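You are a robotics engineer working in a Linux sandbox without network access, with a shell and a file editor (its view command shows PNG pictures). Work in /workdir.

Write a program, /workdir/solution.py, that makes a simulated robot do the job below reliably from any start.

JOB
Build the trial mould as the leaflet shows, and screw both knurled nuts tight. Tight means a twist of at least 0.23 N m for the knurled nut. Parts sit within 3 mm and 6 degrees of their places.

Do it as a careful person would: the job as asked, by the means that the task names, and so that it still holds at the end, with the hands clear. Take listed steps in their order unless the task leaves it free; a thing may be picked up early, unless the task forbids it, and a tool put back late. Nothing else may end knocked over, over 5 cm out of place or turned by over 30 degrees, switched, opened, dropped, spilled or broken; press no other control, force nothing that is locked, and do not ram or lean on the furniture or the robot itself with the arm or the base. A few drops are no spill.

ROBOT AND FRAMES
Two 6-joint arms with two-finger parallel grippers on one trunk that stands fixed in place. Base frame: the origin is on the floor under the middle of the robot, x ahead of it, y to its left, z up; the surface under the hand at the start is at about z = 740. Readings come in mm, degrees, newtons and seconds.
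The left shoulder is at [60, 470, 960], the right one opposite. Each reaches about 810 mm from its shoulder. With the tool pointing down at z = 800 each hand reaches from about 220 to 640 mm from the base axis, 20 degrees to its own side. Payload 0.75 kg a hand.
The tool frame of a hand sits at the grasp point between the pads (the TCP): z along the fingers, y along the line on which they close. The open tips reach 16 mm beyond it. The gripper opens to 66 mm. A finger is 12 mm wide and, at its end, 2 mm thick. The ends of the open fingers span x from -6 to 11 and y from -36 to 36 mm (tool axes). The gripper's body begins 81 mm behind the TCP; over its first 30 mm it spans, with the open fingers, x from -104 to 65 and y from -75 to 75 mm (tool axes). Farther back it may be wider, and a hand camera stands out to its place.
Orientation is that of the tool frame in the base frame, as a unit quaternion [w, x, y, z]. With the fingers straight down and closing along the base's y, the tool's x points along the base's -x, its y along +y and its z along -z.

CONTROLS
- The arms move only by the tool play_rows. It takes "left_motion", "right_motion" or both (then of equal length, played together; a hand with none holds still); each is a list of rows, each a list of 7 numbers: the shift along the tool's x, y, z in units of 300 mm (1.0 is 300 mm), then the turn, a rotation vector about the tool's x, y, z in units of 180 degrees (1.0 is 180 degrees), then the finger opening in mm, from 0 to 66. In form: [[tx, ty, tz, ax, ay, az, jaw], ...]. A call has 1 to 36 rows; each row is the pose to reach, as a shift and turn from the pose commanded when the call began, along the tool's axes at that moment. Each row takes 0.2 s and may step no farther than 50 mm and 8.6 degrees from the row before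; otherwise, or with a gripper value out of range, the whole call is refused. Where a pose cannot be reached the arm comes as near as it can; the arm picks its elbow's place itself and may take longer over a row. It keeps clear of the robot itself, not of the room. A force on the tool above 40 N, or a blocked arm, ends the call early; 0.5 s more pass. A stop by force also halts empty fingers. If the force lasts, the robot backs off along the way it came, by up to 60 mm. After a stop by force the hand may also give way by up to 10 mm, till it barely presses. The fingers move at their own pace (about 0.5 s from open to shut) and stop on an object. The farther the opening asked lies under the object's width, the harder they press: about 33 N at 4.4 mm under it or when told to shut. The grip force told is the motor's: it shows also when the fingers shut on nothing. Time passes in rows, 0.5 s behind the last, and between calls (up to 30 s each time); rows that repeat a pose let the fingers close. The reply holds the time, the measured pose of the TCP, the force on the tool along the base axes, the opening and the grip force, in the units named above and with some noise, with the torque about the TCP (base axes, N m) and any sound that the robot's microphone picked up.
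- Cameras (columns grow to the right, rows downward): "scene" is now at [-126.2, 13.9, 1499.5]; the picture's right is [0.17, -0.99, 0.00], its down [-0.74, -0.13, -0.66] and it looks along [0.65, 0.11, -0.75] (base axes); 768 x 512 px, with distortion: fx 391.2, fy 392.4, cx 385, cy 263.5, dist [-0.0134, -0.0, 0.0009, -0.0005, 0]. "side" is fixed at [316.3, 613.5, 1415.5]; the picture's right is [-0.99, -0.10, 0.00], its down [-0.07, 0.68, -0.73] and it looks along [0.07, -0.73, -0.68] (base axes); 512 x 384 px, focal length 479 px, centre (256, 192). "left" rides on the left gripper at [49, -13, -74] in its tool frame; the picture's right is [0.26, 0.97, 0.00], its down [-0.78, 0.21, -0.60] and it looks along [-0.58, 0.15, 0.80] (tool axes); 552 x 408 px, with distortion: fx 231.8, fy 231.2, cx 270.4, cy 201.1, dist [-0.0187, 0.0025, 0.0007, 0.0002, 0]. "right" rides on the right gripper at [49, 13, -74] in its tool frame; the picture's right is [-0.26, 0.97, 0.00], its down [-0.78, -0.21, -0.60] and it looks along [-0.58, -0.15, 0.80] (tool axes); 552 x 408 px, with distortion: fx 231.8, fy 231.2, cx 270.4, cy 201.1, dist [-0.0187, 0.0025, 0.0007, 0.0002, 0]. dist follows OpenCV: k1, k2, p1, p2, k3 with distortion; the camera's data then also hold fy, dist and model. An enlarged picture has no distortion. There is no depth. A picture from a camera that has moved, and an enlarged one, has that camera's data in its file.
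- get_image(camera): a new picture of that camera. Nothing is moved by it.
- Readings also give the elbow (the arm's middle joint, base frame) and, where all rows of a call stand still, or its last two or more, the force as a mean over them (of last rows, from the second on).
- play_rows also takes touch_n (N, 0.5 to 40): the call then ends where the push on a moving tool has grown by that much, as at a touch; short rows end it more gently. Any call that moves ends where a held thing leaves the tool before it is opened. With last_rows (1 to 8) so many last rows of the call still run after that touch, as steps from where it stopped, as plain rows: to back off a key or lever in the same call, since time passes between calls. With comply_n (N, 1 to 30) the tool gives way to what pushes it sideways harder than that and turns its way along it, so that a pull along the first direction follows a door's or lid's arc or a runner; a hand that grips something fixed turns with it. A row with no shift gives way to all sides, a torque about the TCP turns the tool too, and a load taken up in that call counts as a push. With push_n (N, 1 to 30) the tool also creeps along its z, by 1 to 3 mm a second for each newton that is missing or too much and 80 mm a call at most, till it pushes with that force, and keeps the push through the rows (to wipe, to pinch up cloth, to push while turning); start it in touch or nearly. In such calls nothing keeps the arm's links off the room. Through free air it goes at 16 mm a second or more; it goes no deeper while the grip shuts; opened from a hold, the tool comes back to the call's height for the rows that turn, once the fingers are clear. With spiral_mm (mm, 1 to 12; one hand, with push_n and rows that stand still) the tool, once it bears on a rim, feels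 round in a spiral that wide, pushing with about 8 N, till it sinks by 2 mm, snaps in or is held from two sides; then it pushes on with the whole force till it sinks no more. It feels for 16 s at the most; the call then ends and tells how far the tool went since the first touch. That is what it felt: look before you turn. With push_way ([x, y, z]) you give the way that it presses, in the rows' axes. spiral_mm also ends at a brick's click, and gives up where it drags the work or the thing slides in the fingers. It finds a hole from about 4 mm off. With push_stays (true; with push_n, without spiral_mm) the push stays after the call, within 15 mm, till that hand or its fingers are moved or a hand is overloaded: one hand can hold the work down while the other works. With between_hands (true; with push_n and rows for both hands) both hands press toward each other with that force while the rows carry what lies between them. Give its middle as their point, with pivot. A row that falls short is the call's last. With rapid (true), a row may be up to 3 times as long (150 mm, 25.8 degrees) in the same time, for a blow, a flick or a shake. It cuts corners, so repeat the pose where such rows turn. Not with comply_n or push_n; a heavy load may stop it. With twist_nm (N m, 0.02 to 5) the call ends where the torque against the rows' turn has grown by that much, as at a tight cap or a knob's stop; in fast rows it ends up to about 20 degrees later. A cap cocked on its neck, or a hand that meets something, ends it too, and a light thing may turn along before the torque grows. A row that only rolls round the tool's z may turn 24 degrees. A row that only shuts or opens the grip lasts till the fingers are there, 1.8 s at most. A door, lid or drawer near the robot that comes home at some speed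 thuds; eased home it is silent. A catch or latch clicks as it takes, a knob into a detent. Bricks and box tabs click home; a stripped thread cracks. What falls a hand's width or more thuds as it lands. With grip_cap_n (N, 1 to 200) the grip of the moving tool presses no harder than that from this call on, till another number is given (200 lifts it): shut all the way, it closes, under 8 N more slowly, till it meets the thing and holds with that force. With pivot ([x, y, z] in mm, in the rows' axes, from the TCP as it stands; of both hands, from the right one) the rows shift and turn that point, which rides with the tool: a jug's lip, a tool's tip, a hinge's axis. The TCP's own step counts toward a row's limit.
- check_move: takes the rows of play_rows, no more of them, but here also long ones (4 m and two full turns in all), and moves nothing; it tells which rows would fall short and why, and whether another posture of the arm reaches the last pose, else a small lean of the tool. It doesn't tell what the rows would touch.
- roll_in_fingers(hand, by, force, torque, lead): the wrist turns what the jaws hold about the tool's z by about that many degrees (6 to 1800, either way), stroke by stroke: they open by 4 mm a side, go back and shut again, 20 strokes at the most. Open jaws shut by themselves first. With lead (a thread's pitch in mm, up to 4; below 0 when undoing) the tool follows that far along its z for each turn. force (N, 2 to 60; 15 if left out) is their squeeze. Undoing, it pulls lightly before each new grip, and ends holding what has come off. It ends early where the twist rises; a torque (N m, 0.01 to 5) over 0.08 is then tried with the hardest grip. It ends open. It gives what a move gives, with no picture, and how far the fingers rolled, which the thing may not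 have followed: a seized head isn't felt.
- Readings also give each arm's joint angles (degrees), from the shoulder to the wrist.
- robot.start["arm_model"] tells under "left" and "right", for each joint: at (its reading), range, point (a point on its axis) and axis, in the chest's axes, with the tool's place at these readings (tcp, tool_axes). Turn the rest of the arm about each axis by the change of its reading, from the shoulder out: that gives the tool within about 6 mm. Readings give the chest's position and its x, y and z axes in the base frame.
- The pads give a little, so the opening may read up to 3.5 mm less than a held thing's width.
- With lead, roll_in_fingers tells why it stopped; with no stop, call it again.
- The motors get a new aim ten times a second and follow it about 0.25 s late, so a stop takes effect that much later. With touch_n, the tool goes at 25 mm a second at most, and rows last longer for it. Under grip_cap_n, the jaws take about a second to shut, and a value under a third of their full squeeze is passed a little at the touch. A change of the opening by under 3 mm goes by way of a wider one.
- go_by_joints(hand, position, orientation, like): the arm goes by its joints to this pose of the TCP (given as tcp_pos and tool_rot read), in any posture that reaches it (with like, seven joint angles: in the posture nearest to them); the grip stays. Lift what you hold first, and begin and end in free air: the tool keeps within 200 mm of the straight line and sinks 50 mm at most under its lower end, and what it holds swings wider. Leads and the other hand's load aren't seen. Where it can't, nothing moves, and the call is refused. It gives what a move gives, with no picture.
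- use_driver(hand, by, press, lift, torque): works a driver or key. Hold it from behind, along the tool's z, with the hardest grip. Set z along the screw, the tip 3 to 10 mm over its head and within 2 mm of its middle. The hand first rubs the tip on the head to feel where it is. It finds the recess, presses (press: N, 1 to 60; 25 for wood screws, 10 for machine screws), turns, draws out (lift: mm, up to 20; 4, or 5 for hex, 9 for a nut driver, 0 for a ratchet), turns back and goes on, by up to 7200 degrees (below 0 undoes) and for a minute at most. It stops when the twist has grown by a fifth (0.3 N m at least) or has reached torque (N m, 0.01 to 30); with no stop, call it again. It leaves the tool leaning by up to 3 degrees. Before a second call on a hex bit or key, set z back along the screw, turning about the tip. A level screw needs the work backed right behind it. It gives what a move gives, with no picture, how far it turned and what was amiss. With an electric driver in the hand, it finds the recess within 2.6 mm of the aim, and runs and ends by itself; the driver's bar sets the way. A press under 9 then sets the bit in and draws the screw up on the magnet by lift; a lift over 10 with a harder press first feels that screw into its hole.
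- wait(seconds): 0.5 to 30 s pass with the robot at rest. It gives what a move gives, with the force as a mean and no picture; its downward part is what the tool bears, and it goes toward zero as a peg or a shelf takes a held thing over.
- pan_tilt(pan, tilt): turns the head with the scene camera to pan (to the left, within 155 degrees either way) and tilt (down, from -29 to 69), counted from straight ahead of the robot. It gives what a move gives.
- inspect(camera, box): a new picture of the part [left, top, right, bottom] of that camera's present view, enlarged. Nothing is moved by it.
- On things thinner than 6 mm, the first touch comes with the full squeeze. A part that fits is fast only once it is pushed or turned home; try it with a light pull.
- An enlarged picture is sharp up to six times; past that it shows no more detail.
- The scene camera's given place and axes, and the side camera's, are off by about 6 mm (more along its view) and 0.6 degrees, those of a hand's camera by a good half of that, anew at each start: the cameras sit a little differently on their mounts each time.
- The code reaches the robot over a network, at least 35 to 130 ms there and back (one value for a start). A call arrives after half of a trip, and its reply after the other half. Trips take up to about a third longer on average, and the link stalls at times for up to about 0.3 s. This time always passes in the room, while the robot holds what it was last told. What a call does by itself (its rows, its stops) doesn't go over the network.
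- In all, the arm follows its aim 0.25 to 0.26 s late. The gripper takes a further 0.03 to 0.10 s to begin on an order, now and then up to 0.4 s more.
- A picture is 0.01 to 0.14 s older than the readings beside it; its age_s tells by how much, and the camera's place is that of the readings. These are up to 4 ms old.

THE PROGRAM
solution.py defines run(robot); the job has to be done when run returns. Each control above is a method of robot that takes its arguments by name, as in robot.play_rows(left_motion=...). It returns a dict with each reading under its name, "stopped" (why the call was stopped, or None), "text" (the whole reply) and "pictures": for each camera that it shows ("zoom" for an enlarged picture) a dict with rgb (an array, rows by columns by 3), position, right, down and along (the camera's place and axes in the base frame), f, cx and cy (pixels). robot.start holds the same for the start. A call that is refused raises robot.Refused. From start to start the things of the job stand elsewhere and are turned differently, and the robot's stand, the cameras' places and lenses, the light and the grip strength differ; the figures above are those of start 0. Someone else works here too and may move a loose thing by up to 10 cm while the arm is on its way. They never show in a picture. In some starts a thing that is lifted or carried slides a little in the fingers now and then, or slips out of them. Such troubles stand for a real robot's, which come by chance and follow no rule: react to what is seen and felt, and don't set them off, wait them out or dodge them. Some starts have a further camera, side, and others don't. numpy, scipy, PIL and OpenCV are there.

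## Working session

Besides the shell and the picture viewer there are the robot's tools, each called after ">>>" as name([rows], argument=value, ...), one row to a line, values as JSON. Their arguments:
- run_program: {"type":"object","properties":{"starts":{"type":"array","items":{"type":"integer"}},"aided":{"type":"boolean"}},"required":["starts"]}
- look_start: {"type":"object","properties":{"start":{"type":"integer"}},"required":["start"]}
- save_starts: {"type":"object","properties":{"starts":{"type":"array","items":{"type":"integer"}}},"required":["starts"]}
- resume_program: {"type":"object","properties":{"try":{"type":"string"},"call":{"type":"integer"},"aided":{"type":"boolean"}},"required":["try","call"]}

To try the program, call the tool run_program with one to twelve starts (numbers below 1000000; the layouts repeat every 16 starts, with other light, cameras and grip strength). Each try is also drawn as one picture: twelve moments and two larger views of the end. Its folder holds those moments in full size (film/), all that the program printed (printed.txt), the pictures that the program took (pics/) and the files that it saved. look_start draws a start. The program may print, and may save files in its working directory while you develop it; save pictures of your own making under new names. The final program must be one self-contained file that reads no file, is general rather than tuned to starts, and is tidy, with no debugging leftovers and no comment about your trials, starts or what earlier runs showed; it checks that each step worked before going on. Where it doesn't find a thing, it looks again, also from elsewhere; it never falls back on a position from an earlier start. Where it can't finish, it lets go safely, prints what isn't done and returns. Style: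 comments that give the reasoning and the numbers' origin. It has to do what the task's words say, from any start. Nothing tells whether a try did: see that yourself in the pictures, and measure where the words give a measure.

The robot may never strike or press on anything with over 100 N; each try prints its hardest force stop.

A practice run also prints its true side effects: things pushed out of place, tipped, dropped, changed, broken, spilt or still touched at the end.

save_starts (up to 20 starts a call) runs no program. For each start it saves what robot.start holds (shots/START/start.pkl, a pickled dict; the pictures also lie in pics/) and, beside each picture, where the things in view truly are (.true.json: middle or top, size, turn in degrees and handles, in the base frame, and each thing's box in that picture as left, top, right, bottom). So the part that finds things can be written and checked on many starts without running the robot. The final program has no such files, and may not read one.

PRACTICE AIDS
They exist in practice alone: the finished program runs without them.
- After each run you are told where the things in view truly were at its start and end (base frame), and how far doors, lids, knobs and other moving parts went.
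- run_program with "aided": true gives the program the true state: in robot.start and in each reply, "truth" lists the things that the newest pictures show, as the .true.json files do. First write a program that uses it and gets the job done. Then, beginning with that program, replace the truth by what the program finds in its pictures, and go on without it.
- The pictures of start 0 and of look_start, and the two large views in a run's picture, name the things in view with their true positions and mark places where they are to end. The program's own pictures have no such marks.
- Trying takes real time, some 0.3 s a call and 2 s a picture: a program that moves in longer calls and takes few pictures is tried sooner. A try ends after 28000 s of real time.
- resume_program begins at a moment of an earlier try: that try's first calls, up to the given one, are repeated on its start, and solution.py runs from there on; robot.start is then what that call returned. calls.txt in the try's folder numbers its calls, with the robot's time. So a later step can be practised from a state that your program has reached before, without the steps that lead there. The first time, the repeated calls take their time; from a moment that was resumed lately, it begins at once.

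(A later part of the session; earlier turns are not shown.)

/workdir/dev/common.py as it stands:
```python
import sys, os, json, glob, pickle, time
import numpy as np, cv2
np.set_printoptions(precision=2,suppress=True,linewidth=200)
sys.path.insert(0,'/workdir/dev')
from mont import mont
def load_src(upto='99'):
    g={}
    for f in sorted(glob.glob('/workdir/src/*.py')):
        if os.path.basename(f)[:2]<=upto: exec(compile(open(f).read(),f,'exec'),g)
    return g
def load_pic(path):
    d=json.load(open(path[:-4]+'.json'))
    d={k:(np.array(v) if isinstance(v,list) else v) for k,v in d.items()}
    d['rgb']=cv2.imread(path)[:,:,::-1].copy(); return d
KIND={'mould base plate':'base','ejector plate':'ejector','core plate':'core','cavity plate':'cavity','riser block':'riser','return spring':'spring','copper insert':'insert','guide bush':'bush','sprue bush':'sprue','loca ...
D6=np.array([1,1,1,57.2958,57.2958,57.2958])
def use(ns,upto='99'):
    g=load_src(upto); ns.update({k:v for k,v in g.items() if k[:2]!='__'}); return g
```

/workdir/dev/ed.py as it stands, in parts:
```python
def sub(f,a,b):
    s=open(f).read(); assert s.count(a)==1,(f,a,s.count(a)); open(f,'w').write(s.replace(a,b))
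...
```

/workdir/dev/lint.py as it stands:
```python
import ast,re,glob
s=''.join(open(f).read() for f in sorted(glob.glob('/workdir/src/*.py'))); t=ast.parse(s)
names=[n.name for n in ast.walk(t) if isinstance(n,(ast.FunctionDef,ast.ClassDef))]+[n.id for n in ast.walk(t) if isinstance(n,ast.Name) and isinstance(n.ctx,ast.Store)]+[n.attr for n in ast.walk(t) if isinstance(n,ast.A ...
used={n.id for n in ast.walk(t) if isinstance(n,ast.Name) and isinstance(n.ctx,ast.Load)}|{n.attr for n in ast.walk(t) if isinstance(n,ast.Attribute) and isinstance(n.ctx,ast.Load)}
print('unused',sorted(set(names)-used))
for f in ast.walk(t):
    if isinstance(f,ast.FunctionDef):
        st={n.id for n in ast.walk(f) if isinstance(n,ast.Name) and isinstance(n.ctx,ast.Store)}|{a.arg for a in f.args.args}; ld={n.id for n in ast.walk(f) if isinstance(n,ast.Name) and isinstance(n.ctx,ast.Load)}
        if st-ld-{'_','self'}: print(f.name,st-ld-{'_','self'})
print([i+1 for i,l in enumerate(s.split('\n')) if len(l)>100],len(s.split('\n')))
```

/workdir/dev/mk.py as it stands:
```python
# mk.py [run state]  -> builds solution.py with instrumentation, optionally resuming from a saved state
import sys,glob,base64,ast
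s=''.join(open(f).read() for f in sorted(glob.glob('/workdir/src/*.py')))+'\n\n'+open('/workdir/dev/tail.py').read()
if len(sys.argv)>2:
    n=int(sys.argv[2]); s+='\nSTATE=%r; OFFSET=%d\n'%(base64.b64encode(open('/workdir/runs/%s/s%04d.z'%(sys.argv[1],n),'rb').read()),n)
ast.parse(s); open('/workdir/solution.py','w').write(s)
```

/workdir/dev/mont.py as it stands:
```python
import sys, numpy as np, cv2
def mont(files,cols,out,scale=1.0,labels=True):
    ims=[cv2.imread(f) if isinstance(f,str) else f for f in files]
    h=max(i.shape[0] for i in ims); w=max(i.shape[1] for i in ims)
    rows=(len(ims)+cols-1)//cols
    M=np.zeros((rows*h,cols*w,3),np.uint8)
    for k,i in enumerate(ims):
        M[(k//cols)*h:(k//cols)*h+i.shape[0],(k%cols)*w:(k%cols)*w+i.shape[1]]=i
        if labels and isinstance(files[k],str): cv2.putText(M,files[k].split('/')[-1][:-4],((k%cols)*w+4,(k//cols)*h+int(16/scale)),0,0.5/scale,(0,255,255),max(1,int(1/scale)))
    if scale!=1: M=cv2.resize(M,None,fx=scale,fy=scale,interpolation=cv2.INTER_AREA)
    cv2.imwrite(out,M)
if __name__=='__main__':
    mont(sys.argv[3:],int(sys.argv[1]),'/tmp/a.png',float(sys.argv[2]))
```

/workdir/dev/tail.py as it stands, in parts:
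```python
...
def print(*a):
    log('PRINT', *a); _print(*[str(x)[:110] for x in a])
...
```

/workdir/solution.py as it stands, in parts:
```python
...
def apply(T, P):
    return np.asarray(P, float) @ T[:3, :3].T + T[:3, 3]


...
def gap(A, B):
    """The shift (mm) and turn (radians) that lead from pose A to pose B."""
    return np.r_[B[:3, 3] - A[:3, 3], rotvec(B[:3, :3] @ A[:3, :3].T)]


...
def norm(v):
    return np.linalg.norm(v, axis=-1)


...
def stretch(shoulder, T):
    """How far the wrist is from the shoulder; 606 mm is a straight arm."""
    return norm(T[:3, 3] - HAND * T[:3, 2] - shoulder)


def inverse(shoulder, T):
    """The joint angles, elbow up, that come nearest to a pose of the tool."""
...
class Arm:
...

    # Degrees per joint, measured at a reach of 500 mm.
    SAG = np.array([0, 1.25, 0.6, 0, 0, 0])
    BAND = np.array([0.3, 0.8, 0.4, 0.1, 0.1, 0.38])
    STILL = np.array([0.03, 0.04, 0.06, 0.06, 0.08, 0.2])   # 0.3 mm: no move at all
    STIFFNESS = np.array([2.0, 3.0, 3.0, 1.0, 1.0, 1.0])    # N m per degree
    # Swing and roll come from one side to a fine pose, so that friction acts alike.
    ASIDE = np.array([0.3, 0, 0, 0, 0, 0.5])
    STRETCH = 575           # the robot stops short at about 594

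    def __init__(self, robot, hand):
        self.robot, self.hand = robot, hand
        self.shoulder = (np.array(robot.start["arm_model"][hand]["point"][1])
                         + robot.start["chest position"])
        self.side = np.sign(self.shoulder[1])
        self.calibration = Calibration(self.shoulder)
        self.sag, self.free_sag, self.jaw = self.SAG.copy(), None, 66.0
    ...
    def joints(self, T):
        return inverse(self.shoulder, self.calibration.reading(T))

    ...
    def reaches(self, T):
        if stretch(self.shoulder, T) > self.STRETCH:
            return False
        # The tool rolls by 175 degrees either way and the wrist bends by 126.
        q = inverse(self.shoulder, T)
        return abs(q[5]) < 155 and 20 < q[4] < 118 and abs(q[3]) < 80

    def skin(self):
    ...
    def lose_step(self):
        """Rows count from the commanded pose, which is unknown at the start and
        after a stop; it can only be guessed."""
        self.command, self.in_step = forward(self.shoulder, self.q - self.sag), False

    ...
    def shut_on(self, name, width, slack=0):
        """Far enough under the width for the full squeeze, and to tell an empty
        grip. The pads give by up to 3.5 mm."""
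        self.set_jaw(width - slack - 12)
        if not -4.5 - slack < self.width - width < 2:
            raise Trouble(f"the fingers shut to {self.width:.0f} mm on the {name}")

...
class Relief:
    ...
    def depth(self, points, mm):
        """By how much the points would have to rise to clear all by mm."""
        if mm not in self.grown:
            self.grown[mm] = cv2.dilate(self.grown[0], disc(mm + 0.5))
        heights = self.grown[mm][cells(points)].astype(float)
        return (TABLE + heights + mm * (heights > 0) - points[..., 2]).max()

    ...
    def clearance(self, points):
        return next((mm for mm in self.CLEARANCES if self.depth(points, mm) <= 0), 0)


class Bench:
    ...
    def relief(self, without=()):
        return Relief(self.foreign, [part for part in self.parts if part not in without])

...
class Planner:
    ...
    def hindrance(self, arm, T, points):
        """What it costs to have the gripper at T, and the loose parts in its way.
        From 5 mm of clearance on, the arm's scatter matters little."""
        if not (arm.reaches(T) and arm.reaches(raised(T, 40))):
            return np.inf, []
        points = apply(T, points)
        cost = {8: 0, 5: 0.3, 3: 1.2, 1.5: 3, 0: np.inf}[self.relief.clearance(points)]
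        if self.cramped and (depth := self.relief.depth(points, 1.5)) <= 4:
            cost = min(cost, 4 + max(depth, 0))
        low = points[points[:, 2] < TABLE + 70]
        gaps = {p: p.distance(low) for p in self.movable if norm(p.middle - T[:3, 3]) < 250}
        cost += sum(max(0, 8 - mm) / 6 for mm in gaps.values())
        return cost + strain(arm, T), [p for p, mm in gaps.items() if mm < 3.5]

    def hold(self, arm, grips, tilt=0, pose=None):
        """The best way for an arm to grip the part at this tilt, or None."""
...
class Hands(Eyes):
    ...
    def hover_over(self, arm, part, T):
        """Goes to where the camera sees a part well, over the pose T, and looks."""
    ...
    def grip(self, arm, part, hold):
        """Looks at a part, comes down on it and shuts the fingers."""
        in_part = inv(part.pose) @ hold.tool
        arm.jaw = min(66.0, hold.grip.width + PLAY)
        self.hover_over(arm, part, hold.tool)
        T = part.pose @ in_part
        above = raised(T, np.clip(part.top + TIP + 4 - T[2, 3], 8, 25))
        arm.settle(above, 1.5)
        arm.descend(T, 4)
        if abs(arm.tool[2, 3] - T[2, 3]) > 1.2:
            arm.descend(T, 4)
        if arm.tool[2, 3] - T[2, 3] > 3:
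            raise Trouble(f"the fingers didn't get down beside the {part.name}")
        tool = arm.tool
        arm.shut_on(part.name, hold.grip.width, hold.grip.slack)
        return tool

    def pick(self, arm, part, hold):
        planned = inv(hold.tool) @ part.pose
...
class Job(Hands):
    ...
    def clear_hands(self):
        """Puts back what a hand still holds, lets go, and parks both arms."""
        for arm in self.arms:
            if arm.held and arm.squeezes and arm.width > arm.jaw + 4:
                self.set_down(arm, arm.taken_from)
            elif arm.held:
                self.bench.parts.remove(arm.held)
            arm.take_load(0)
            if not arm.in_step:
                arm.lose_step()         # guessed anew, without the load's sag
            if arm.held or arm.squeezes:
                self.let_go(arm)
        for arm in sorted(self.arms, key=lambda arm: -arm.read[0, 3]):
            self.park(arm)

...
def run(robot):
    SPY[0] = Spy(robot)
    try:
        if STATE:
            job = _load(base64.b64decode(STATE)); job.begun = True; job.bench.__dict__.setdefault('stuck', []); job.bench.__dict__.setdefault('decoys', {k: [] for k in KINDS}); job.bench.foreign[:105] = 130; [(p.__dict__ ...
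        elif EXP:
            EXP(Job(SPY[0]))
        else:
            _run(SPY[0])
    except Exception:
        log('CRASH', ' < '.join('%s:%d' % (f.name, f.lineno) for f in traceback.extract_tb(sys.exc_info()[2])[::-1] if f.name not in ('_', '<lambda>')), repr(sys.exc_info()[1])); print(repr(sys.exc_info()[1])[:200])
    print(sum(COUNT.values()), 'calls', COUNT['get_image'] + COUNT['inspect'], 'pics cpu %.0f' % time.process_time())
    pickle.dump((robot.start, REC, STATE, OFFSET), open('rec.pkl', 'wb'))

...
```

View /tmp/s.png

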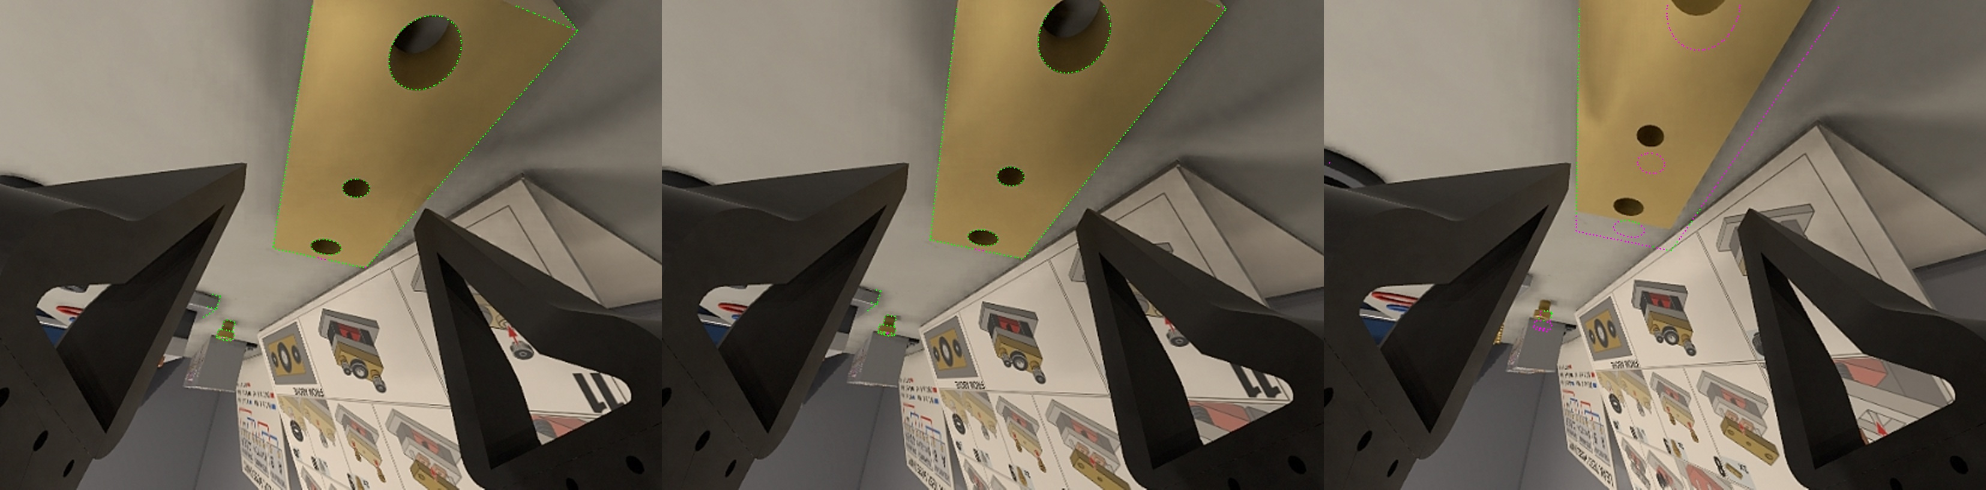

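```bash
cd /workdir; cat dev/ed.py; cat src/55_bench.py | sed -n 75,183p; cat src/35_find.py
```

```text
def sub(f,a,b):
    s=open(f).read(); assert s.count(a)==1,(f,a,s.count(a)); open(f,'w').write(s.replace(a,b))
def between(f,a,b,new):
    s=open(f).read(); i=s.index(a); j=s.index(b,i) if b else len(s); open(f,'w').write(s[:i]+new+s[j:])
PA,F,G,A,B,P,Y,H,J,T=['/workdir/'+x for x in 'src/25_parts.py src/35_find.py src/42_hand.py src/50_arm.py src/55_bench.py src/60_plan.py src/65_eyes.py src/70_hands.py src/80_job.py dev/tail.py'.split()]


class Bench:
    """The parts, the free table, and the heights of what doesn't belong to the job."""

    def __init__(self):
        self.parts = []
        self.mould = []                 # the base and what has been fitted to it
        self.stuck = []                 # loose parts that plans have to go round, for now
        self.finished = None            # the room that the mould will take in the end
        self.work_area = np.zeros(MAP_SIZE, bool)
        self.free = None                # where parts may be set down, once it is charted
        self.foreign = np.zeros(MAP_SIZE, np.uint8)
        self.decoys = {}                # by kind, other things of its colour

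    def of_kind(self, kind):
        return [part for part in self.parts if part.kind == kind]

    @property
    def loose(self):
        return [part for part in self.parts if part not in self.mould and part.kind != "block"]

    @property
    def fixed(self):
        return [part for part in self.parts if part not in self.loose]

    @property
    def lacking(self):
        """The kind of each part whose place isn't known."""
        return [kind for kind in KINDS for _ in range(KINDS[kind].count - len(self.of_kind(kind)))]

    @property
    def step(self):
        """The leaflet's next step, or None."""
        return STEPS[len(self.mould) - 1] if len(self.mould) <= len(STEPS) else None

    @property
    def step_lacks(self):
        """Whether the base, or the part for the next step, has yet to be found."""
        kinds = [part.kind for part in self.loose]
        return not self.mould or self.step is not None and self.step.kind not in kinds

    def seat(self, step):
        holder = self.of_kind(step.on)[0]
        yaw = yaw_of(holder.pose if KINDS[step.on].period else self.mould[0].pose)
        return upright(*apply(holder.pose, step.seat), yaw)

    def move(self, part, pose, doubt):
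        """Notes a new pose of a part; the base takes the whole mould along."""
        change = pose @ inv(part.pose)
        for member in self.mould if part in self.mould else [part]:
            member.pose = change @ member.pose
        part.doubt = doubt

    def vacant(self, kind, point):
        """Whether no other thing was seen there that could pass for such a part.
        That is known only if all of its kind had been found for the chart."""
        return kind not in self.decoys or self.foreign[cells(point)] <= HOSE and all(
            norm((spot - point)[:2]) > 12 for spot in self.decoys[kind])

    def relief(self, without=()):
        return Relief(self.foreign, [part for part in self.parts if part not in without])

    def chart(self, view):
        """Works out the free table from an overview whose parts are known."""
        x, y = np.indices(MAP_SIZE) + MAP_CORNER[:, None, None]
        uv = view.project(np.dstack([x, y, np.full(x.shape, TABLE)])).astype(np.float32)

        def on_map(mask):
            return cv2.remap(mask.astype(np.uint8), uv, None, cv2.INTER_NEAREST)

        # The edges of a part's shadow, and its reflection, reach 10 pixels out.
        table = on_map(view.bare | silhouette(view, self.parts, 10))
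        # What is broad and has table in front of it stands up, like the leaflet;
        # what is broad and hasn't lies beyond the table's edge.
        broad = cv2.morphologyEx(1 - table, cv2.MORPH_OPEN, disc(22))
        tall = broad * (np.cumsum(table, 0) > 60)
        # The pillars hide strips of the leaflet, and cut off the table between them.
        for operation, width in zip((cv2.MORPH_OPEN, cv2.MORPH_CLOSE, cv2.MORPH_OPEN),
                                    (15, 61, 85)):
            tall = cv2.morphologyEx(tall, operation, np.ones((1, width), np.uint8))
        table |= on_map(view.plain & silhouette(view, self.of_kind("base"), 45))
        # Specks and the edges of shadows are thinner than the hoses, which lie flat.
        other = cv2.morphologyEx(1 - table, cv2.MORPH_OPEN, disc(3))
        # Parts stand on the table, so it surely lies between them.
        self.work_area |= grown(paint(np.zeros(MAP_SIZE, np.uint8), np.vstack(
            [apply(part.pose, part.shape.corners) for part in self.parts])), 30)
        self.free = self.work_area & (other == 0) & (tall == 0)
        # The leaflet, behind the middle of the parts, leans back by 30 degrees;
        # the boxes beside it are 90 mm high and have another leaflet behind them.
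        depth = np.cumsum(tall, 0, int)
        _, labels = cv2.connectedComponents((tall * (depth < 60)).astype(np.uint8))
        behind = labels[:, int(np.nonzero(self.work_area)[1].mean())].max()
        leaflet = (labels == behind).any(0) & (behind > 0)
        height = np.where(leaflet, 15 + 1.75 * depth, np.maximum(91, 1.75 * (depth - 60)))
        if leaflet.any():
            # Its top is nearer to the camera, but it is no wider than its foot.
            foot = tall.argmax(0)
            height[:, leaflet & (foot > np.median(foot[leaflet]) + 25)] = 0
        # A hose's ends are twice as thick as the rest of it.
        flat = np.uint8(other > broad)
        flat = HOSE * (flat + cv2.morphologyEx(flat, cv2.MORPH_OPEN, disc(7)))
        self.foreign = np.uint8(np.where(tall, np.minimum(height, 255), flat))
        # The hoses' brass ends, for one, look much like a guide bush that lies.
        self.decoys = {kind: [spot for spot in view.table_spots(kind, self.parts)
                              if self.foreign[cells(spot)] or not self.work_area[cells(spot)]]
                       for kind in KINDS if kind not in self.lacking}
        # The robot keeps its hands this far from its own stand.
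        self.foreign[:205 - MAP_CORNER[0]] = 130


# --------------------------------------------------------------------------
# Finding the parts in the head's picture of the bench
# --------------------------------------------------------------------------

ASKEW = 0.85                # free to turn every way, a shape fits anything that much too well


class Part(Body):
    """A thing on the bench. doubt is how far off its place may be (mm)."""

    def __init__(self, kind, pose):
        super().__init__(SHAPES[kind], pose)
        self.kind, self.name = kind, KINDS[kind].name
        self.doubt = 1.0
        self.set_aside = 0      # how often it has been in another part's way
        self.strayed = False    # found anew, so perhaps not the way up it seems to be
        self.askew = False      # it leans or lies on another thing

    @property
    def fallen(self):
        return lean_of(self.pose) > 30

    @property
    def top(self):
        return apply(self.pose, self.shape.corners)[:, 2].max()

    @property
    def on_table(self):
        return not self.askew and apply(self.pose, self.shape.corners)[:, 2].min() < TABLE + 5

    def distance(self, points):
        """From the nearest of these points to the box or can that it fits in."""
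        Q = np.abs(apply(inv(self.pose), points) - self.shape.middle)
        half = self.shape.high - self.shape.middle
        if KINDS[self.kind].period == 0:
            Q, half = np.c_[norm(Q[:, :2]), Q[:, 2]], half[1:]
        return norm(np.maximum(Q - half, 0)).min(initial=np.inf)

    def sliding(self, doubt=None):
        """Its freedom to slide on something level or, if askew, to move every way."""
        mm = self.doubt if doubt is None else doubt
        degrees = np.degrees(mm / self.shape.radius)
        if self.askew:
            return Free([self], self.middle, np.repeat([mm, degrees], 3))
        is_round = KINDS[self.kind].period == 0 and lean_of(self.pose) % 180 < 1
        return Free([self], self.middle, np.array([mm, mm, 0, 0, 0, 0 if is_round else degrees]))


def joined(left, right):
    """One picture from two overlapping enlargements of a camera's view."""
    k = left["f"] / right["f"]
    dx, dy = left["cx"] - k * right["cx"], left["cy"] - k * right["cy"]
    rows, columns = left["rgb"].shape[:2]
    shift = np.array([[k, 0, dx], [0, k, dy]]) + [0, 0, (k - 1) * PIXEL_MIDDLE]
    rgb = cv2.warpAffine(right["rgb"], shift, (int(dx + k * columns), rows),
                         flags=cv2.INTER_CUBIC, borderMode=cv2.BORDER_REPLICATE)
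    # Blended, so that the seam makes no edge.
    share = np.clip((columns - 2 - np.arange(columns)) / (columns - dx - 4), 0, 1)[:, None]
    rgb[:, :columns] = share * left["rgb"] + (1 - share) * rgb[:, :columns]
    return dict(left, rgb=rgb)


def disc(radius):
    return cv2.getStructuringElement(cv2.MORPH_ELLIPSE, (2 * int(radius) + 1,) * 2)


def silhouette(view, bodies, grow=0):
    mask = np.zeros(view.size[::-1], np.uint8)
    for body in bodies:
        for corners in body.shape.solids:
            uv = np.rint(view.project(apply(body.pose, corners))).astype(np.int32)
            cv2.fillConvexPoly(mask, cv2.convexHull(uv), 1)
    return (cv2.dilate(mask, disc(grow)) if grow else mask) > 0


def ranked(view, parts, reach, slack):
    """Shifts each of these parts, by up to reach mm, to where most of its edges
    fit within slack pixels, and returns them with the best first."""
    steps = np.arange(-reach, reach, max(1.5, reach / 20))
    shifts, found = np.array(list(itertools.product(steps, steps, [0]))), []
    for part in parts:
        trace = Trace(view, part, [])
        if len(trace) > 10:
            _, uv, normals = (a[::len(trace) // 120 + 1] for a in trace.pixels())
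            moved = view.project(part.middle + shifts) - view.project(part.middle)
            score = view.edge_score(uv + moved[:, None], normals, slack).mean(1)
            part.pose = shifted(part.pose, shifts[score.argmax()])
            found.append((score.max(), part))
    return [part for _, part in sorted(found, key=lambda f: -f[0])]


def best_near(view, kind, spot, rest, known):
    """Parts at rest on the table near a spot, shifted and turned to where their edges fit."""
    radius, lying = SHAPES[kind].radius, lean_of(rest) % 180 > 1
    yaws = np.arange(0, 360 if lying else max(KINDS[kind].period, 1),
                     min(15, np.degrees(5 / radius)))
    parts = [Part(kind, upright(spot[0], spot[1], TABLE, yaw) @ rest) for yaw in yaws]
    slack = 1 + int(radius > 30 or view.scale(spot) > 1.5)
    best = ranked(view, parts, 6 + 0.6 * radius, slack)[:4 if lying else 2]
    for part in best:
        # A long part's long edges fit wherever it is along them.
        if radius > 30:
            coarse_fit([Trace(view, part, [])], part.sliding(0.1 * radius), 1, 1500)
        fine_fit([(view, part)], [part.sliding(3)], known, 2.0)
    return best


def best_askew(view, kind, spot, known, relief):
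    """The like for parts that lean or lie on other things. Attitudes are tried some
    10 degrees apart; one picture tells little of a depth, so the relief gives that."""
    shape, best = SHAPES[kind], []
    ways = list(Rotation.random(1500 if KINDS[kind].period else 300, random_state=0).as_matrix())
    ways += [turn(2, yaw) @ rest[:3, :3] for rest in rests_of(kind) for yaw in range(0, 360, 15)]
    parts = [Part(kind, frame(R, spot - R @ shape.middle)) for R in ways
             if R[2, 2] > -0.1 or (1, 180) in FALLS[kind]]
    for part in ranked(view, parts, 4 + 0.4 * shape.radius, 2)[:30]:
        part.askew = True
        for mm in (2.5, 1.2):
            part.pose = shifted(part.pose, relief.landing(
                apply(part.pose, shape.points[::6]), part.middle - view.eye))
            fine_fit([(view, part)], [part.sliding(mm)], known, mm)
        if relief.props(apply(part.pose, shape.points[::6])):
            best.append(part)
    return best


class Overview(View):
    """Much of the bench, about a pixel to the millimetre; a hand's fingers may
    be in front of it."""

    def __init__(self, picture, pose, fingers=()):
        super().__init__(picture, pose)
        self.fingers, self._likeness = list(fingers), {}
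        # A hand's camera sees less of the table, so it has to make do with any of it.
        near, wide = (320, 400) if fingers else (370, 200)
        middle = np.array([(x, y, TABLE) for x in range(near, 600, 4)
                           for y in range(-wide, wide, 4)])
        middle = self.project(middle[~hidden_by(fingers, middle, self.eye)])
        u, v = np.rint(middle[self.inside(middle)]).astype(int).T
        # The table's colour is the commonest one there; the median, taken anew
        # over the nearer half of the samples, closes in on it.
        logs = np.log(self.smooth + 3)
        r, g, b = logs.transpose(2, 0, 1)
        tint = np.dstack([logs.mean(2), r - g, g - b])
        table = np.median(tint[v, u], 0)
        for _ in range(3):
            off = norm((tint[v, u] - table) * [0.1, 1, 1])
            table = np.median(tint[v, u][off <= np.median(off)], 0)
        self.tint = tint - table
        # Bare table has that tint, shadows included, and no edge runs across it.
        soft = cv2.GaussianBlur(self.tint, (0, 0), 1.2)
        slope = np.hypot(*np.gradient(self.tint[..., 0]))
        even = ((norm(soft[..., 1:]) < 0.03) & (np.abs(soft[..., 0] + 0.15) < 0.4)
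                & (slope < 0.035)).astype(np.uint8)
        _, labels = cv2.connectedComponents(cv2.erode(even, disc(1)), connectivity=4)
        counts = np.bincount(labels[v, u], minlength=labels.max() + 1)
        bare = (counts > 0.1 * counts[1:].max())[labels] & (labels > 0)
        self.bare = cv2.dilate(bare.astype(np.uint8), disc(3)) > 0
        self.plain = cv2.dilate(even, disc(2)) > 0
        self.bench = np.zeros_like(even)
        cv2.fillConvexPoly(self.bench, cv2.convexHull(cv2.findNonZero(bare.astype(np.uint8))), 1)

    def on_level(self, uv, z):
        ray = self.pose[:3, :3] @ np.r_[(uv - self.centre) / self.f, 1]
        return self.eye + ray * (z - self.eye[2]) / ray[2]

    def likeness(self, kind):
        if kind not in self._likeness:
            mean, spread = KINDS[kind].colour.astype(np.float32)
            self._likeness[kind] = np.exp(-0.5 * (((self.tint - mean) / spread) ** 4).sum(2))
        return self._likeness[kind]

    def alike(self, kind, known):
        """Where known things of this kind's colour show. The higher hide the lower."""
        mask, (mean, spread) = np.zeros(self.size[::-1], bool), KINDS[kind].colour
        for part in sorted(known, key=lambda part: part.place[2]):
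            same = (np.abs(KINDS[part.kind].colour[0] - mean) < 1.2 * spread).all()
            mask[silhouette(self, [part], 3 * same)] = same
        return mask | silhouette(self, self.fingers, 3)

    def spots(self, kind, known, taken):
        """Pixels of this kind's colour, outside the mask taken, that have bare
        table or known things around them; the best first."""
        size = SHAPES[kind].high - SHAPES[kind].low
        new, width = self.likeness(kind) * ~taken * self.bench, size[:2].min()
        score = (cv2.GaussianBlur(new, (0, 0), 0.3 * width)
                 - cv2.blur(new, (int(3 * size[:2].max()),) * 2))
        around = np.float32(self.plain | silhouette(self, known, 3))
        score *= np.clip(cv2.blur(around, (int(size[0] + 50),) * 2) / 0.55, 0, 1) ** 2
        for _ in range(30):
            _, best, _, uv = cv2.minMaxLoc(score)
            if best > 0.08:
                yield np.array(uv)
            cv2.circle(score, uv, int(0.35 * size[:2].sum()), 0, -1)

    def table_spots(self, kind, known):
        height = min(SHAPES[kind].high[2] - SHAPES[kind].low[2], 20)
        return [self.on_level(uv, TABLE + height / 2)
                for uv in self.spots(kind, known, silhouette(self, known, 3))]

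    def merit(self, part, known, taken):
        """From 0 to 1: edges where they should be, its colour inside them, and
        table or other parts around them."""
        edges, _ = agreement([self], [part], known)
        inside, likeness = silhouette(self, [part]), self.likeness(part.kind)
        band = silhouette(self, [part], 12) & ~silhouette(self, [part], 5)
        own = inside & ~taken
        shown = self.inside(self.project(apply(part.pose, part.shape.corners)))
        if own.sum() < 0.4 * inside.sum() + 1 or shown.mean() < 0.8:
            return 0.0
        colour = min(1, likeness[own].mean() / 0.5)
        apart = 1 - likeness[band & ~taken].sum() / band.sum()
        around = (self.plain | silhouette(self, known, 4))[band].mean()
        return edges * colour * apart * min(1, around / 0.6)

    def find(self, kind, known, rests, vacant):
        """The best part of this kind that isn't known yet, and its merit. It is
        looked for in these attitudes, where the function vacant allows."""
        known, best = known + self.fingers, (0.0, None)
        taken = silhouette(self, known, 4)
        for spot in [spot for spot in self.table_spots(kind, known) if vacant(kind, spot)][:8]:
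            for rest in rests:
                for part in best_near(self, kind, spot, rest, known):
                    # In doubt, it is taken to be upright.
                    merit = self.merit(part, known, taken) * (0.9 if part.fallen else 1)
                    best = max(best, (merit, part), key=lambda b: b[0])
            if best[0] > 0.62:
                break
        return best

    def find_askew(self, kind, known, relief, vacant):
        """The like for a part that leans or lies on other things."""
        taken, known, best = self.alike(kind, known), known + self.fingers, (0.0, None)
        spots = [self.on_level(uv, TABLE + PILLAR_TOP) for uv in self.spots(kind, known, taken)]
        spots = [spot + relief.landing(spot[None] - (0, 0, 10), spot - self.eye) for spot in spots]
        for spot in [spot for spot in spots if vacant(kind, spot)][:4]:
            for part in best_askew(self, kind, spot, known, relief):
                merit = self.merit(part, known, taken) * ASKEW * (0.95 if part.fallen else 1)
                best = max(best, (merit, part), key=lambda b: b[0])
            if best[0] > 0.55:
                break
        return best
```

```bash
cd /workdir; cat > /tmp/a.py <<'E'
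import sys,re; sys.path.insert(0,'dev')
from common import *
use(globals(),'42')
for f in sorted(glob.glob('runs/04[0-4]*/rec.pkl')+glob.glob('runs/03[3-9]*/rec.pkl')):
    try: start,REC,STATE,OFF=pickle.load(open(f,'rb'))
    except Exception as e: continue
    out=[]
    for h in ('left','right'):
        Q=np.array([r[h+'_joint angles'] for n,k,r in REC if n=='play_rows' and h+'_motion' in k and isinstance(r,dict)]+[[0,0,0,180,0,0,0]])
        out.append('%s sh %.0f el %.0f n<40: %d'%(h[0],Q[:,1].max(),Q[:,3].min(),(Q[:,3]<40).sum()))
    print(f[5:-8],*out,sep=' | ')
E
timeout 500 python /tmp/a.py
```

```text
033_start1 | l sh 53 el 60 n<40: 0 | r sh 59 el 57 n<40: 0
034_start13 | l sh 35 el 68 n<40: 0 | r sh 34 el 70 n<40: 0
034_start14 | l sh 39 el 62 n<40: 0 | r sh 36 el 67 n<40: 0
035_start13 | l sh 59 el 57 n<40: 0 | r sh 56 el 57 n<40: 0
035_start14 | l sh 65 el 47 n<40: 0 | r sh 61 el 44 n<40: 0
035_start15 | l sh 54 el 56 n<40: 0 | r sh 62 el 47 n<40: 0
035_start17 | l sh 52 el 60 n<40: 0 | r sh 57 el 52 n<40: 0
035_start26 | l sh 57 el 55 n<40: 0 | r sh 57 el 51 n<40: 0
037_start111 | l sh 51 el 66 n<40: 0 | r sh 54 el 60 n<40: 0
037_start112 | l sh 52 el 62 n<40: 0 | r sh 61 el 46 n<40: 0
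037_start116 | l sh 59 el 55 n<40: 0 | r sh 64 el 40 n<40: 1
037_start117 | l sh 59 el 55 n<40: 0 | r sh 56 el 54 n<40: 0
038_start112 | l sh 52 el 63 n<40: 0 | r sh 61 el 44 n<40: 0
039_start116 | l sh 59 el 55 n<40: 0 | r sh 64 el 40 n<40: 1
040_start117 | l sh 54 el 62 n<40: 0 | r sh 57 el 56 n<40: 0
041_start116 | l sh 49 el 68 n<40: 0 | r sh 54 el 59 n<40: 0
042_start111 | l sh 49 el 58 n<40: 0 | r sh 24 el 87 n<40: 0
043_start120 | l sh 62 el 55 n<40: 0 | r sh 59 el 50 n<40: 0
043_start121 | l sh 62 el 47 n<40: 0 | r sh 59 el 52 n<40: 0
043_start122 | l sh 58 el 54 n<40: 0 | r sh 60 el 52 n<40: 0
044_start123 | l sh 58 el 54 n<40: 0 | r sh 56 el 56 n<40: 0
044_start124 | l sh 54 el 60 n<40: 0 | r sh 59 el 47 n<40: 0
044_start125 | l sh 59 el 58 n<40: 0 | r sh 56 el 59 n<40: 0
044_start126 | l sh 71 el 26 n<40: 28 | r sh 57 el 56 n<40: 0
044_start127 | l sh 60 el 55 n<40: 0 | r sh 62 el 47 n<40: 0
044_start128 | l sh 55 el 59 n<40: 0 | r sh 52 el 62 n<40: 0
044_start129 | l sh 52 el 58 n<40: 0 | r sh 60 el 48 n<40: 0
044_start130 | l sh 53 el 60 n<40: 0 | r sh 57 el 55 n<40: 0
```

```bash
cd /workdir; cat > /tmp/e.py <<'E'
import sys; sys.path.insert(0,'dev')
from ed import *
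sub(A,'''        if stretch(self.shoulder, T) > self.STRETCH:
            return False
        # The tool rolls by 175 degrees either way and the wrist bends by 126.
        q = inverse(self.shoulder, T)
        return abs(q[5]) < 155 and 20 < q[4] < 118 and abs(q[3]) < 80
''','''        length = stretch(self.shoulder, T)
        if length > self.STRETCH:
            return False
        # For a tool that is read 6 degrees off, the wrist is read 21 mm off too.
        q = self.joints(T) if length > self.STRETCH - 25 else inverse(self.shoulder, T)
        # The shoulder ends at 70 degrees, the wrist's bend at 126 and the roll at 175.
        return q[1] < 68 and q[2] > 37 and abs(q[3]) < 80 and 20 < q[4] < 118 and abs(q[5]) < 155
''')
sub(A,"STRETCH = 575           # the robot stops short at about 594","STRETCH = 575           # near the table, the shoulder's end stops it at about 594")
sub(J,'''                arm.lose_step()         # guessed anew, without the load's sag
''','''                # What stopped it may have been learnt as sag, and would spoil the guess.
                arm.sag = arm.SAG.copy()
                arm.lose_step()
''')
sub(B,'''        self.finished = None  ''','''        self.failed = []                # the tool's poses at grips that didn't work out
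        self.finished = None  ''')
sub(P,'''        points = apply(T, points)
        cost = {8: 0, 5: 0.3, 3: 1.2, 1.5: 3, 0: np.inf}[self.relief.clearance(points)]
        if self.cramped and (depth := self.relief.depth(points, 1.5)) <= 4:
            cost = min(cost, 4 + max(depth, 0))
''','''        points = apply(T, points)
        cost = {8: 0, 5: 0.3, 3: 1.2, 1.5: 3, 0: np.inf}[self.relief.clearance(points)]
        if self.cramped and (depth := self.relief.depth(points, 1.5)) <= 4:
            cost = min(cost, 4 + max(depth, 0))
        # What has failed within 6 mm and 6 degrees of here may well fail again.
        cost += sum(norm(gap(T, P) * (1, 1, 1, 57, 57, 57)) < 6 for P in self.bench.failed) ** 2
''')
sub(H,'''        self.hover_over(arm, part, hold.tool)
        T = part.pose @ in_part
''','''        self.bench.failed.append(hold.tool)
        self.hover_over(arm, part, hold.tool)
        T = part.pose @ in_part
''')
sub(H,'''        arm.shut_on(part.name, hold.grip.width, hold.grip.slack)
        return tool
''','''        arm.shut_on(part.name, hold.grip.width, hold.grip.slack)
        self.bench.failed.pop()
        return tool
''')
sub(T,"job.bench.__dict__.setdefault('stuck', []);","job.bench.__dict__.setdefault('stuck', []); job.bench.__dict__.setdefault('failed', []);")
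E
python /tmp/e.py; python dev/lint.py; python dev/mk.py 044_start126 390; echo "STOP_AT=9" >> solution.py; grep -n "^STEPS" -A22 src/25_parts.py
```

```text
unused ['_', '__len__', 'run']
[] 2477
80:STEPS = (
81-    [Step("ejector", "base", (0, 0, 16), 28.5)]
82-    + [Step("spring", "base", (0, s * GUIDE_PIN, 28), 16.5) for s in BOTH]
83-    + [Step("riser", "base", (s * PILLAR, 0, 16), 95) for s in BOTH]
84-    + [Step("core", "base", (0, 0, 48), 63)]
85-    + [Step("insert", "core", (s * EJECTOR_PIN, 0, 8), 19.5) for s in BOTH]
86-    + [Step("cavity", "base", (0, 0, 66), 45)]
87-    + [Step("bush", "base", (s * PILLAR, 0, 70), 41) for s in BOTH]
88-    + [Step("sprue", "cavity", (0, 0, 4.5), 15.5)]
89-    + [Step("ring", "sprue", (0, 0, 15.5), 14.5)]
90-    + [Step("nut", "base", (s * PILLAR, 0, 96), 15) for s in BOTH])
91-
92-# Colours as logarithms of their ratio to the table's, which takes out light and
93-# colour cast: brightness, red over green, green over blue; then their spreads.
94-STEEL = np.array([[-0.1, -0.02, -0.05], [0.4, 0.035, 0.03]])
95-BLACK = np.array([[-1.0, -0.04, -0.09], [0.5, 0.08, 0.1]])
96-RED = np.array([[-0.8, 1.0, 0.08], [0.6, 0.35, 0.18]])
97-BLUE = np.array([[-0.75, -0.3, -0.55], [0.6, 0.2, 0.27]])
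98-BRASS = np.array([[-0.45, 0.17, 0.56], [0.7, 0.07, 0.25]])
99-COPPER = np.array([[-0.5, 0.46, 0.42], [0.7, 0.14, 0.2]])
100-TAN = np.array([[-0.25, 0.24, 0.36], [0.6, 0.08, 0.14]])
101-
102-# For each kind: its name, how many there are, its colour, and the turn after
```

>>> resume_program(try="044_start126", call=390, aided=true)

```text
start 126: the program ran to its end; ended at 712 s after 44 calls; force stops 0; side effects: none; picture: runs/045_start126/film.png
truly, at the start (base frame, mm): mould base plate middle [533.0, -90.0, 796.0], turned -86.0 degrees; ejector plate middle [375.0, 142.0, 770.0], turned -152.0 degrees; core plate middle [493.0, 90.0, 749.0], turned -91.0 degrees; cavity plate middle [586.0, 106.0, 750.0], turned -76.0 degrees; riser block middle [390.0, 66.0, 756.0], turned 74.0 degrees; return spring middle [306.0, -302.0, 750.0], turned 24.0 degrees; copper insert middle [333.0, -6.0, 750.0], turned -83.0 degrees; guide bush middle [598.0, -265.0, 753.0], turned -141.0 degrees; riser block middle [353.0, -92.0, 756.0], turned -161.0 degrees; return spring middle [465.0, -327.0, 750.0], turned 169.0 degrees; copper insert middle [377.0, -281.0, 750.0], turned 180.0 degrees; guide bush middle [364.0, -212.0, 753.0], turned 18.0 degrees; sprue bush middle [430.0, -251.0, 755.0], turned 114.0 degrees; locating ring middle [434.0, -37.0, 745.0], turned -149.0 degrees; knurled nut middle [380.0, -157.0, 748.0], turned 156.0 degrees; knurled nut middle [614.0, -135.0, 748.0], turned -23.0 degrees
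truly, at the end (base frame, mm): mould base plate middle [513.0, -233.0, 796.0], turned -99.0 degrees; ejector plate middle [512.0, -233.0, 786.0], turned 82.0 degrees; core plate middle [513.0, -233.0, 797.0], turned -99.0 degrees; cavity plate middle [514.0, -232.0, 816.0], turned -99.0 degrees; riser block middle [505.0, -282.0, 772.0], turned -99.0 degrees; return spring middle [497.0, -230.0, 778.0], turned 77.0 degrees; copper insert middle [511.0, -253.0, 806.0], turned -99.0 degrees; guide bush middle [598.0, -265.0, 753.0], turned -141.0 degrees; riser block middle [520.0, -183.0, 772.0], turned -100.0 degrees; return spring middle [529.0, -235.0, 778.0], turned -51.0 degrees; copper insert middle [517.0, -212.0, 806.0], turned -99.0 degrees; guide bush middle [364.0, -212.0, 753.0], turned 18.0 degrees; sprue bush middle [327.0, -238.0, 755.0], turned 30.0 degrees; locating ring middle [434.0, -37.0, 745.0], turned -149.0 degrees; knurled nut middle [380.0, -157.0, 748.0], turned 156.0 degrees; knurled nut middle [419.0, -199.0, 748.0], turned 7.0 degrees
KeyError('stop')
44 calls 7 pics cpu 7
```

```bash
cd /workdir; grep -n "DROP\|PRINT" runs/044_start123/log.txt | cut -c1-150 | tail -14; grep "find" runs/044_start123/log.txt | tail -32 | head -22 | cut -c1-100; ls runs/044_start123/pics | tail -14 | tr '\n' ' '
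```

```text
16:  19 DROP ring at [ 458.5 -169.8  800.4] [-89.  136.   60.4]
17:  19 PRINT Looking again: dropped ring.
668: 584 DROP sprue at [ 568.5 -288.5  864.6] [ 13.5 -90.  124.6]
669: 584 PRINT Looking again: dropped sprue.
731: 621 PRINT Looking again: not to be found: sprue.
792: 657 PRINT Looking again: not to be found: sprue.
853: 693 PRINT Looking again: not to be found: sprue.
914: 729 PRINT Looking again: not to be found: sprue.
975: 765 PRINT Looking again: not to be found: sprue.
1036: 801 PRINT Looking again: not to be found: sprue.
1097: 837 PRINT Looking again: not to be found: sprue.
1099: 838 PRINT Not fitted: sprue bush, locating ring, knurled nut, knurled nut.
1100: 838 PRINT 838 calls 210 pics cpu 556
 789   find askew sprue 0.07 [ 499.6 -197.4  849.2] 129
 792   find sprue 0.23 [849.5 252.  751.8] 90
 792   find askew sprue 0.23 [373.7 212.  752.2] 55
 795   find sprue 0.00 None None
 795   find askew sprue 0.00 None None
 798   find sprue 0.30 [530.5 446.4 744.5] 66
 798   find askew sprue 0.00 None None
 801   find sprue 0.03 [ 425.6 -346.4  751.8] 90
 801   find askew sprue 0.07 [ 456.9 -272.9  853.4] 168
 801   find sprue 0.00 None None
 801   find askew sprue 0.10 [ 443.5 -276.1  855.8] 166
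 804   find sprue 0.21 [ 650.9 -445.3  751.8] 90
 813   find sprue 0.21 [ 650.9 -445.3  751.8] 90
 813   find askew sprue 0.30 [ 637.9 -419.9  766.5] 136
 816   find sprue 0.20 [498.5 230.  751.8] 90
 816   find askew sprue 0.23 [468.7 211.2 756.3] 111
 819   find sprue 0.23 [692.6 228.5 751.8] 90
 819   find askew sprue 0.19 [611.  199.3 759.1] 142
 822   find sprue 0.23 [530.5 254.7 751.8] 90
 822   find askew sprue 0.00 None None
 825   find sprue 0.00 None None
 825   find askew sprue 0.06 [ 500.3 -197.5  848.4] 128
883_right.json 883_right.png 887_left.json 887_left.png 890_right.json 890_right.png 893_left.json 893_left.png 896_right.json 896_right.png 899_left.json 899_left.png 902_right.json 902_right.png 
```

```bash
cd /workdir; grep -n "DROP\|PRINT" runs/044_start130/log.txt | cut -c1-150 | tail -14; grep "find" runs/044_start130/log.txt | tail -24 | cut -c1-100; ls runs/044_start130/pics | tail -14 | tr '\n' ' '; cat dev/sheet.py
```

```text
15:  18 DROP riser at [ 365.3 -137.7  813.8] [-119.6  162.4   73.8]
16:  18 PRINT Looking again: dropped riser.
272: 240 PRINT Looking again: not where it was: riser.
364: 317 DROP core at [ 396.3 -172.   887. ] [ 20.2  68.3 147. ]
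365: 317 PRINT Looking again: dropped core.
467: 379 PRINT Looking again: not to be found: core.
528: 415 PRINT Looking again: not to be found: core.
589: 451 PRINT Looking again: not to be found: core.
650: 487 PRINT Looking again: not to be found: core.
711: 523 PRINT Looking again: not to be found: core.
772: 559 PRINT Looking again: not to be found: core.
833: 595 PRINT Looking again: not to be found: core.
835: 596 PRINT Not fitted: core plate, copper insert, copper insert, cavity plate, guide bush, guide bush, sprue bush, locating ring, knurled nut, knu
836: 596 PRINT 596 calls 176 pics cpu 1666
 559   find askew core 0.00 None None
 559   find core 0.32 [ 343.5 -141.7  740. ] 0
 559   find askew core 0.13 [ 343.4 -169.7  806.3] 64
 562   find core 0.32 [ 343.5 -141.7  740. ] 0
 571   find core 0.32 [ 343.5 -141.7  740. ] 0
 571   find askew core 0.15 [ 343.3 -168.6  805.4] 65
 574   find core 0.07 [304.4 107.3 740. ] 0
 574   find askew core 0.18 [401.3 240.7 797.5] 54
 577   find core 0.49 [ 341.3 -138.7  740. ] 0
 577   find askew core 0.23 [ 348.3 -135.4  755.4] 1
 580   find core 0.18 [489.3 292.9 740. ] 0
 580   find askew core 0.35 [390.4 243.6 806.9] 65
 583   find core 0.01 [443.6  -3.4 740. ] 0
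 583   find askew core 0.08 [ 391.3 -187.5  803.2] 71
 586   find core 0.07 [301.4 222.7 740. ] 0
 586   find askew core 0.33 [335.  253.6 784.8] 64
 589   find core 0.56 [ 341.5 -138.5  740. ] 0
 589   find askew core 0.21 [ 363.7 -191.4  800.7] 50
 592   find core 0.00 None None
 592   find askew core 0.00 None None
 595   find core 0.00 None None
 595   find askew core 0.13 [ 469.2 -413.8  793.9] 39
 595   find core 0.32 [ 343.5 -141.7  740. ] 0
 595   find askew core 0.16 [ 343.3 -168.6  805.4] 65
643_right.json 643_right.png 646_left.json 646_left.png 649_right.json 649_right.png 652_left.json 652_left.png 655_right.json 655_right.png 659_left.json 659_left.png 662_right.json 662_right.png # sheet.py RUN n1 n2 ... -> /tmp/sheet.png
import sys,glob,cv2,numpy as np
run=sys.argv[1]; ims=[]
for n in sys.argv[2:]:
    f=glob.glob('/workdir/runs/%s/pics/%03d_*.png'%(run,int(n)))[0]
    im=cv2.imread(f); im=cv2.resize(im,(552,408)); cv2.putText(im,f.split('/')[-1],(5,20),0,.7,(0,255,255),2); ims.append(im)
while len(ims)%3: ims.append(ims[0]*0)
cv2.imwrite('/tmp/sheet.png',np.vstack([np.hstack(ims[i:i+3]) for i in range(0,len(ims),3)]))
```

```bash
cd /workdir; ls runs/044_start123/pics/*.png | tail -22 | xargs -n1 basename | tr '\n' ' '; echo; ls runs/044_start130/pics/*.png | tail -22 | xargs -n1 basename | tr '\n' ' '; python - <<'E'
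import glob,cv2,numpy as np
for run,o in (('044_start123','/tmp/s1.png'),('044_start130','/tmp/s2.png')):
    f=sorted(glob.glob('/workdir/runs/%s/pics/*.png'%run))
    z=[x for x in f if 'zoom' in x][-1]; r=[x for x in f if 'right' in x][-4:]
    a=cv2.resize(cv2.imread(z),(1224,816)); b=[cv2.imread(x) for x in r]
    cv2.imwrite(o,np.hstack([a[:,200:1100],np.vstack(b[:2]),np.vstack(b[2:])]))
E
```

```text
849_left.png 852_right.png 855_left.png 859_right.png 862_left.png 865_right.png 867_zoom.png 868_zoom.png 870_right.png 871_right.png 873_right.png 874_right.png 876_right.png 877_right.png 880_left.png 883_right.png 887_left.png 890_right.png 893_left.png 896_right.png 899_left.png 902_right.png 
608_left.png 611_right.png 614_left.png 617_right.png 621_left.png 624_right.png 626_zoom.png 627_zoom.png 629_right.png 630_right.png 632_right.png 633_right.png 635_right.png 636_right.png 639_left.png 643_right.png 646_left.png 649_right.png 652_left.png 655_right.png 659_left.png 662_right.png 
```

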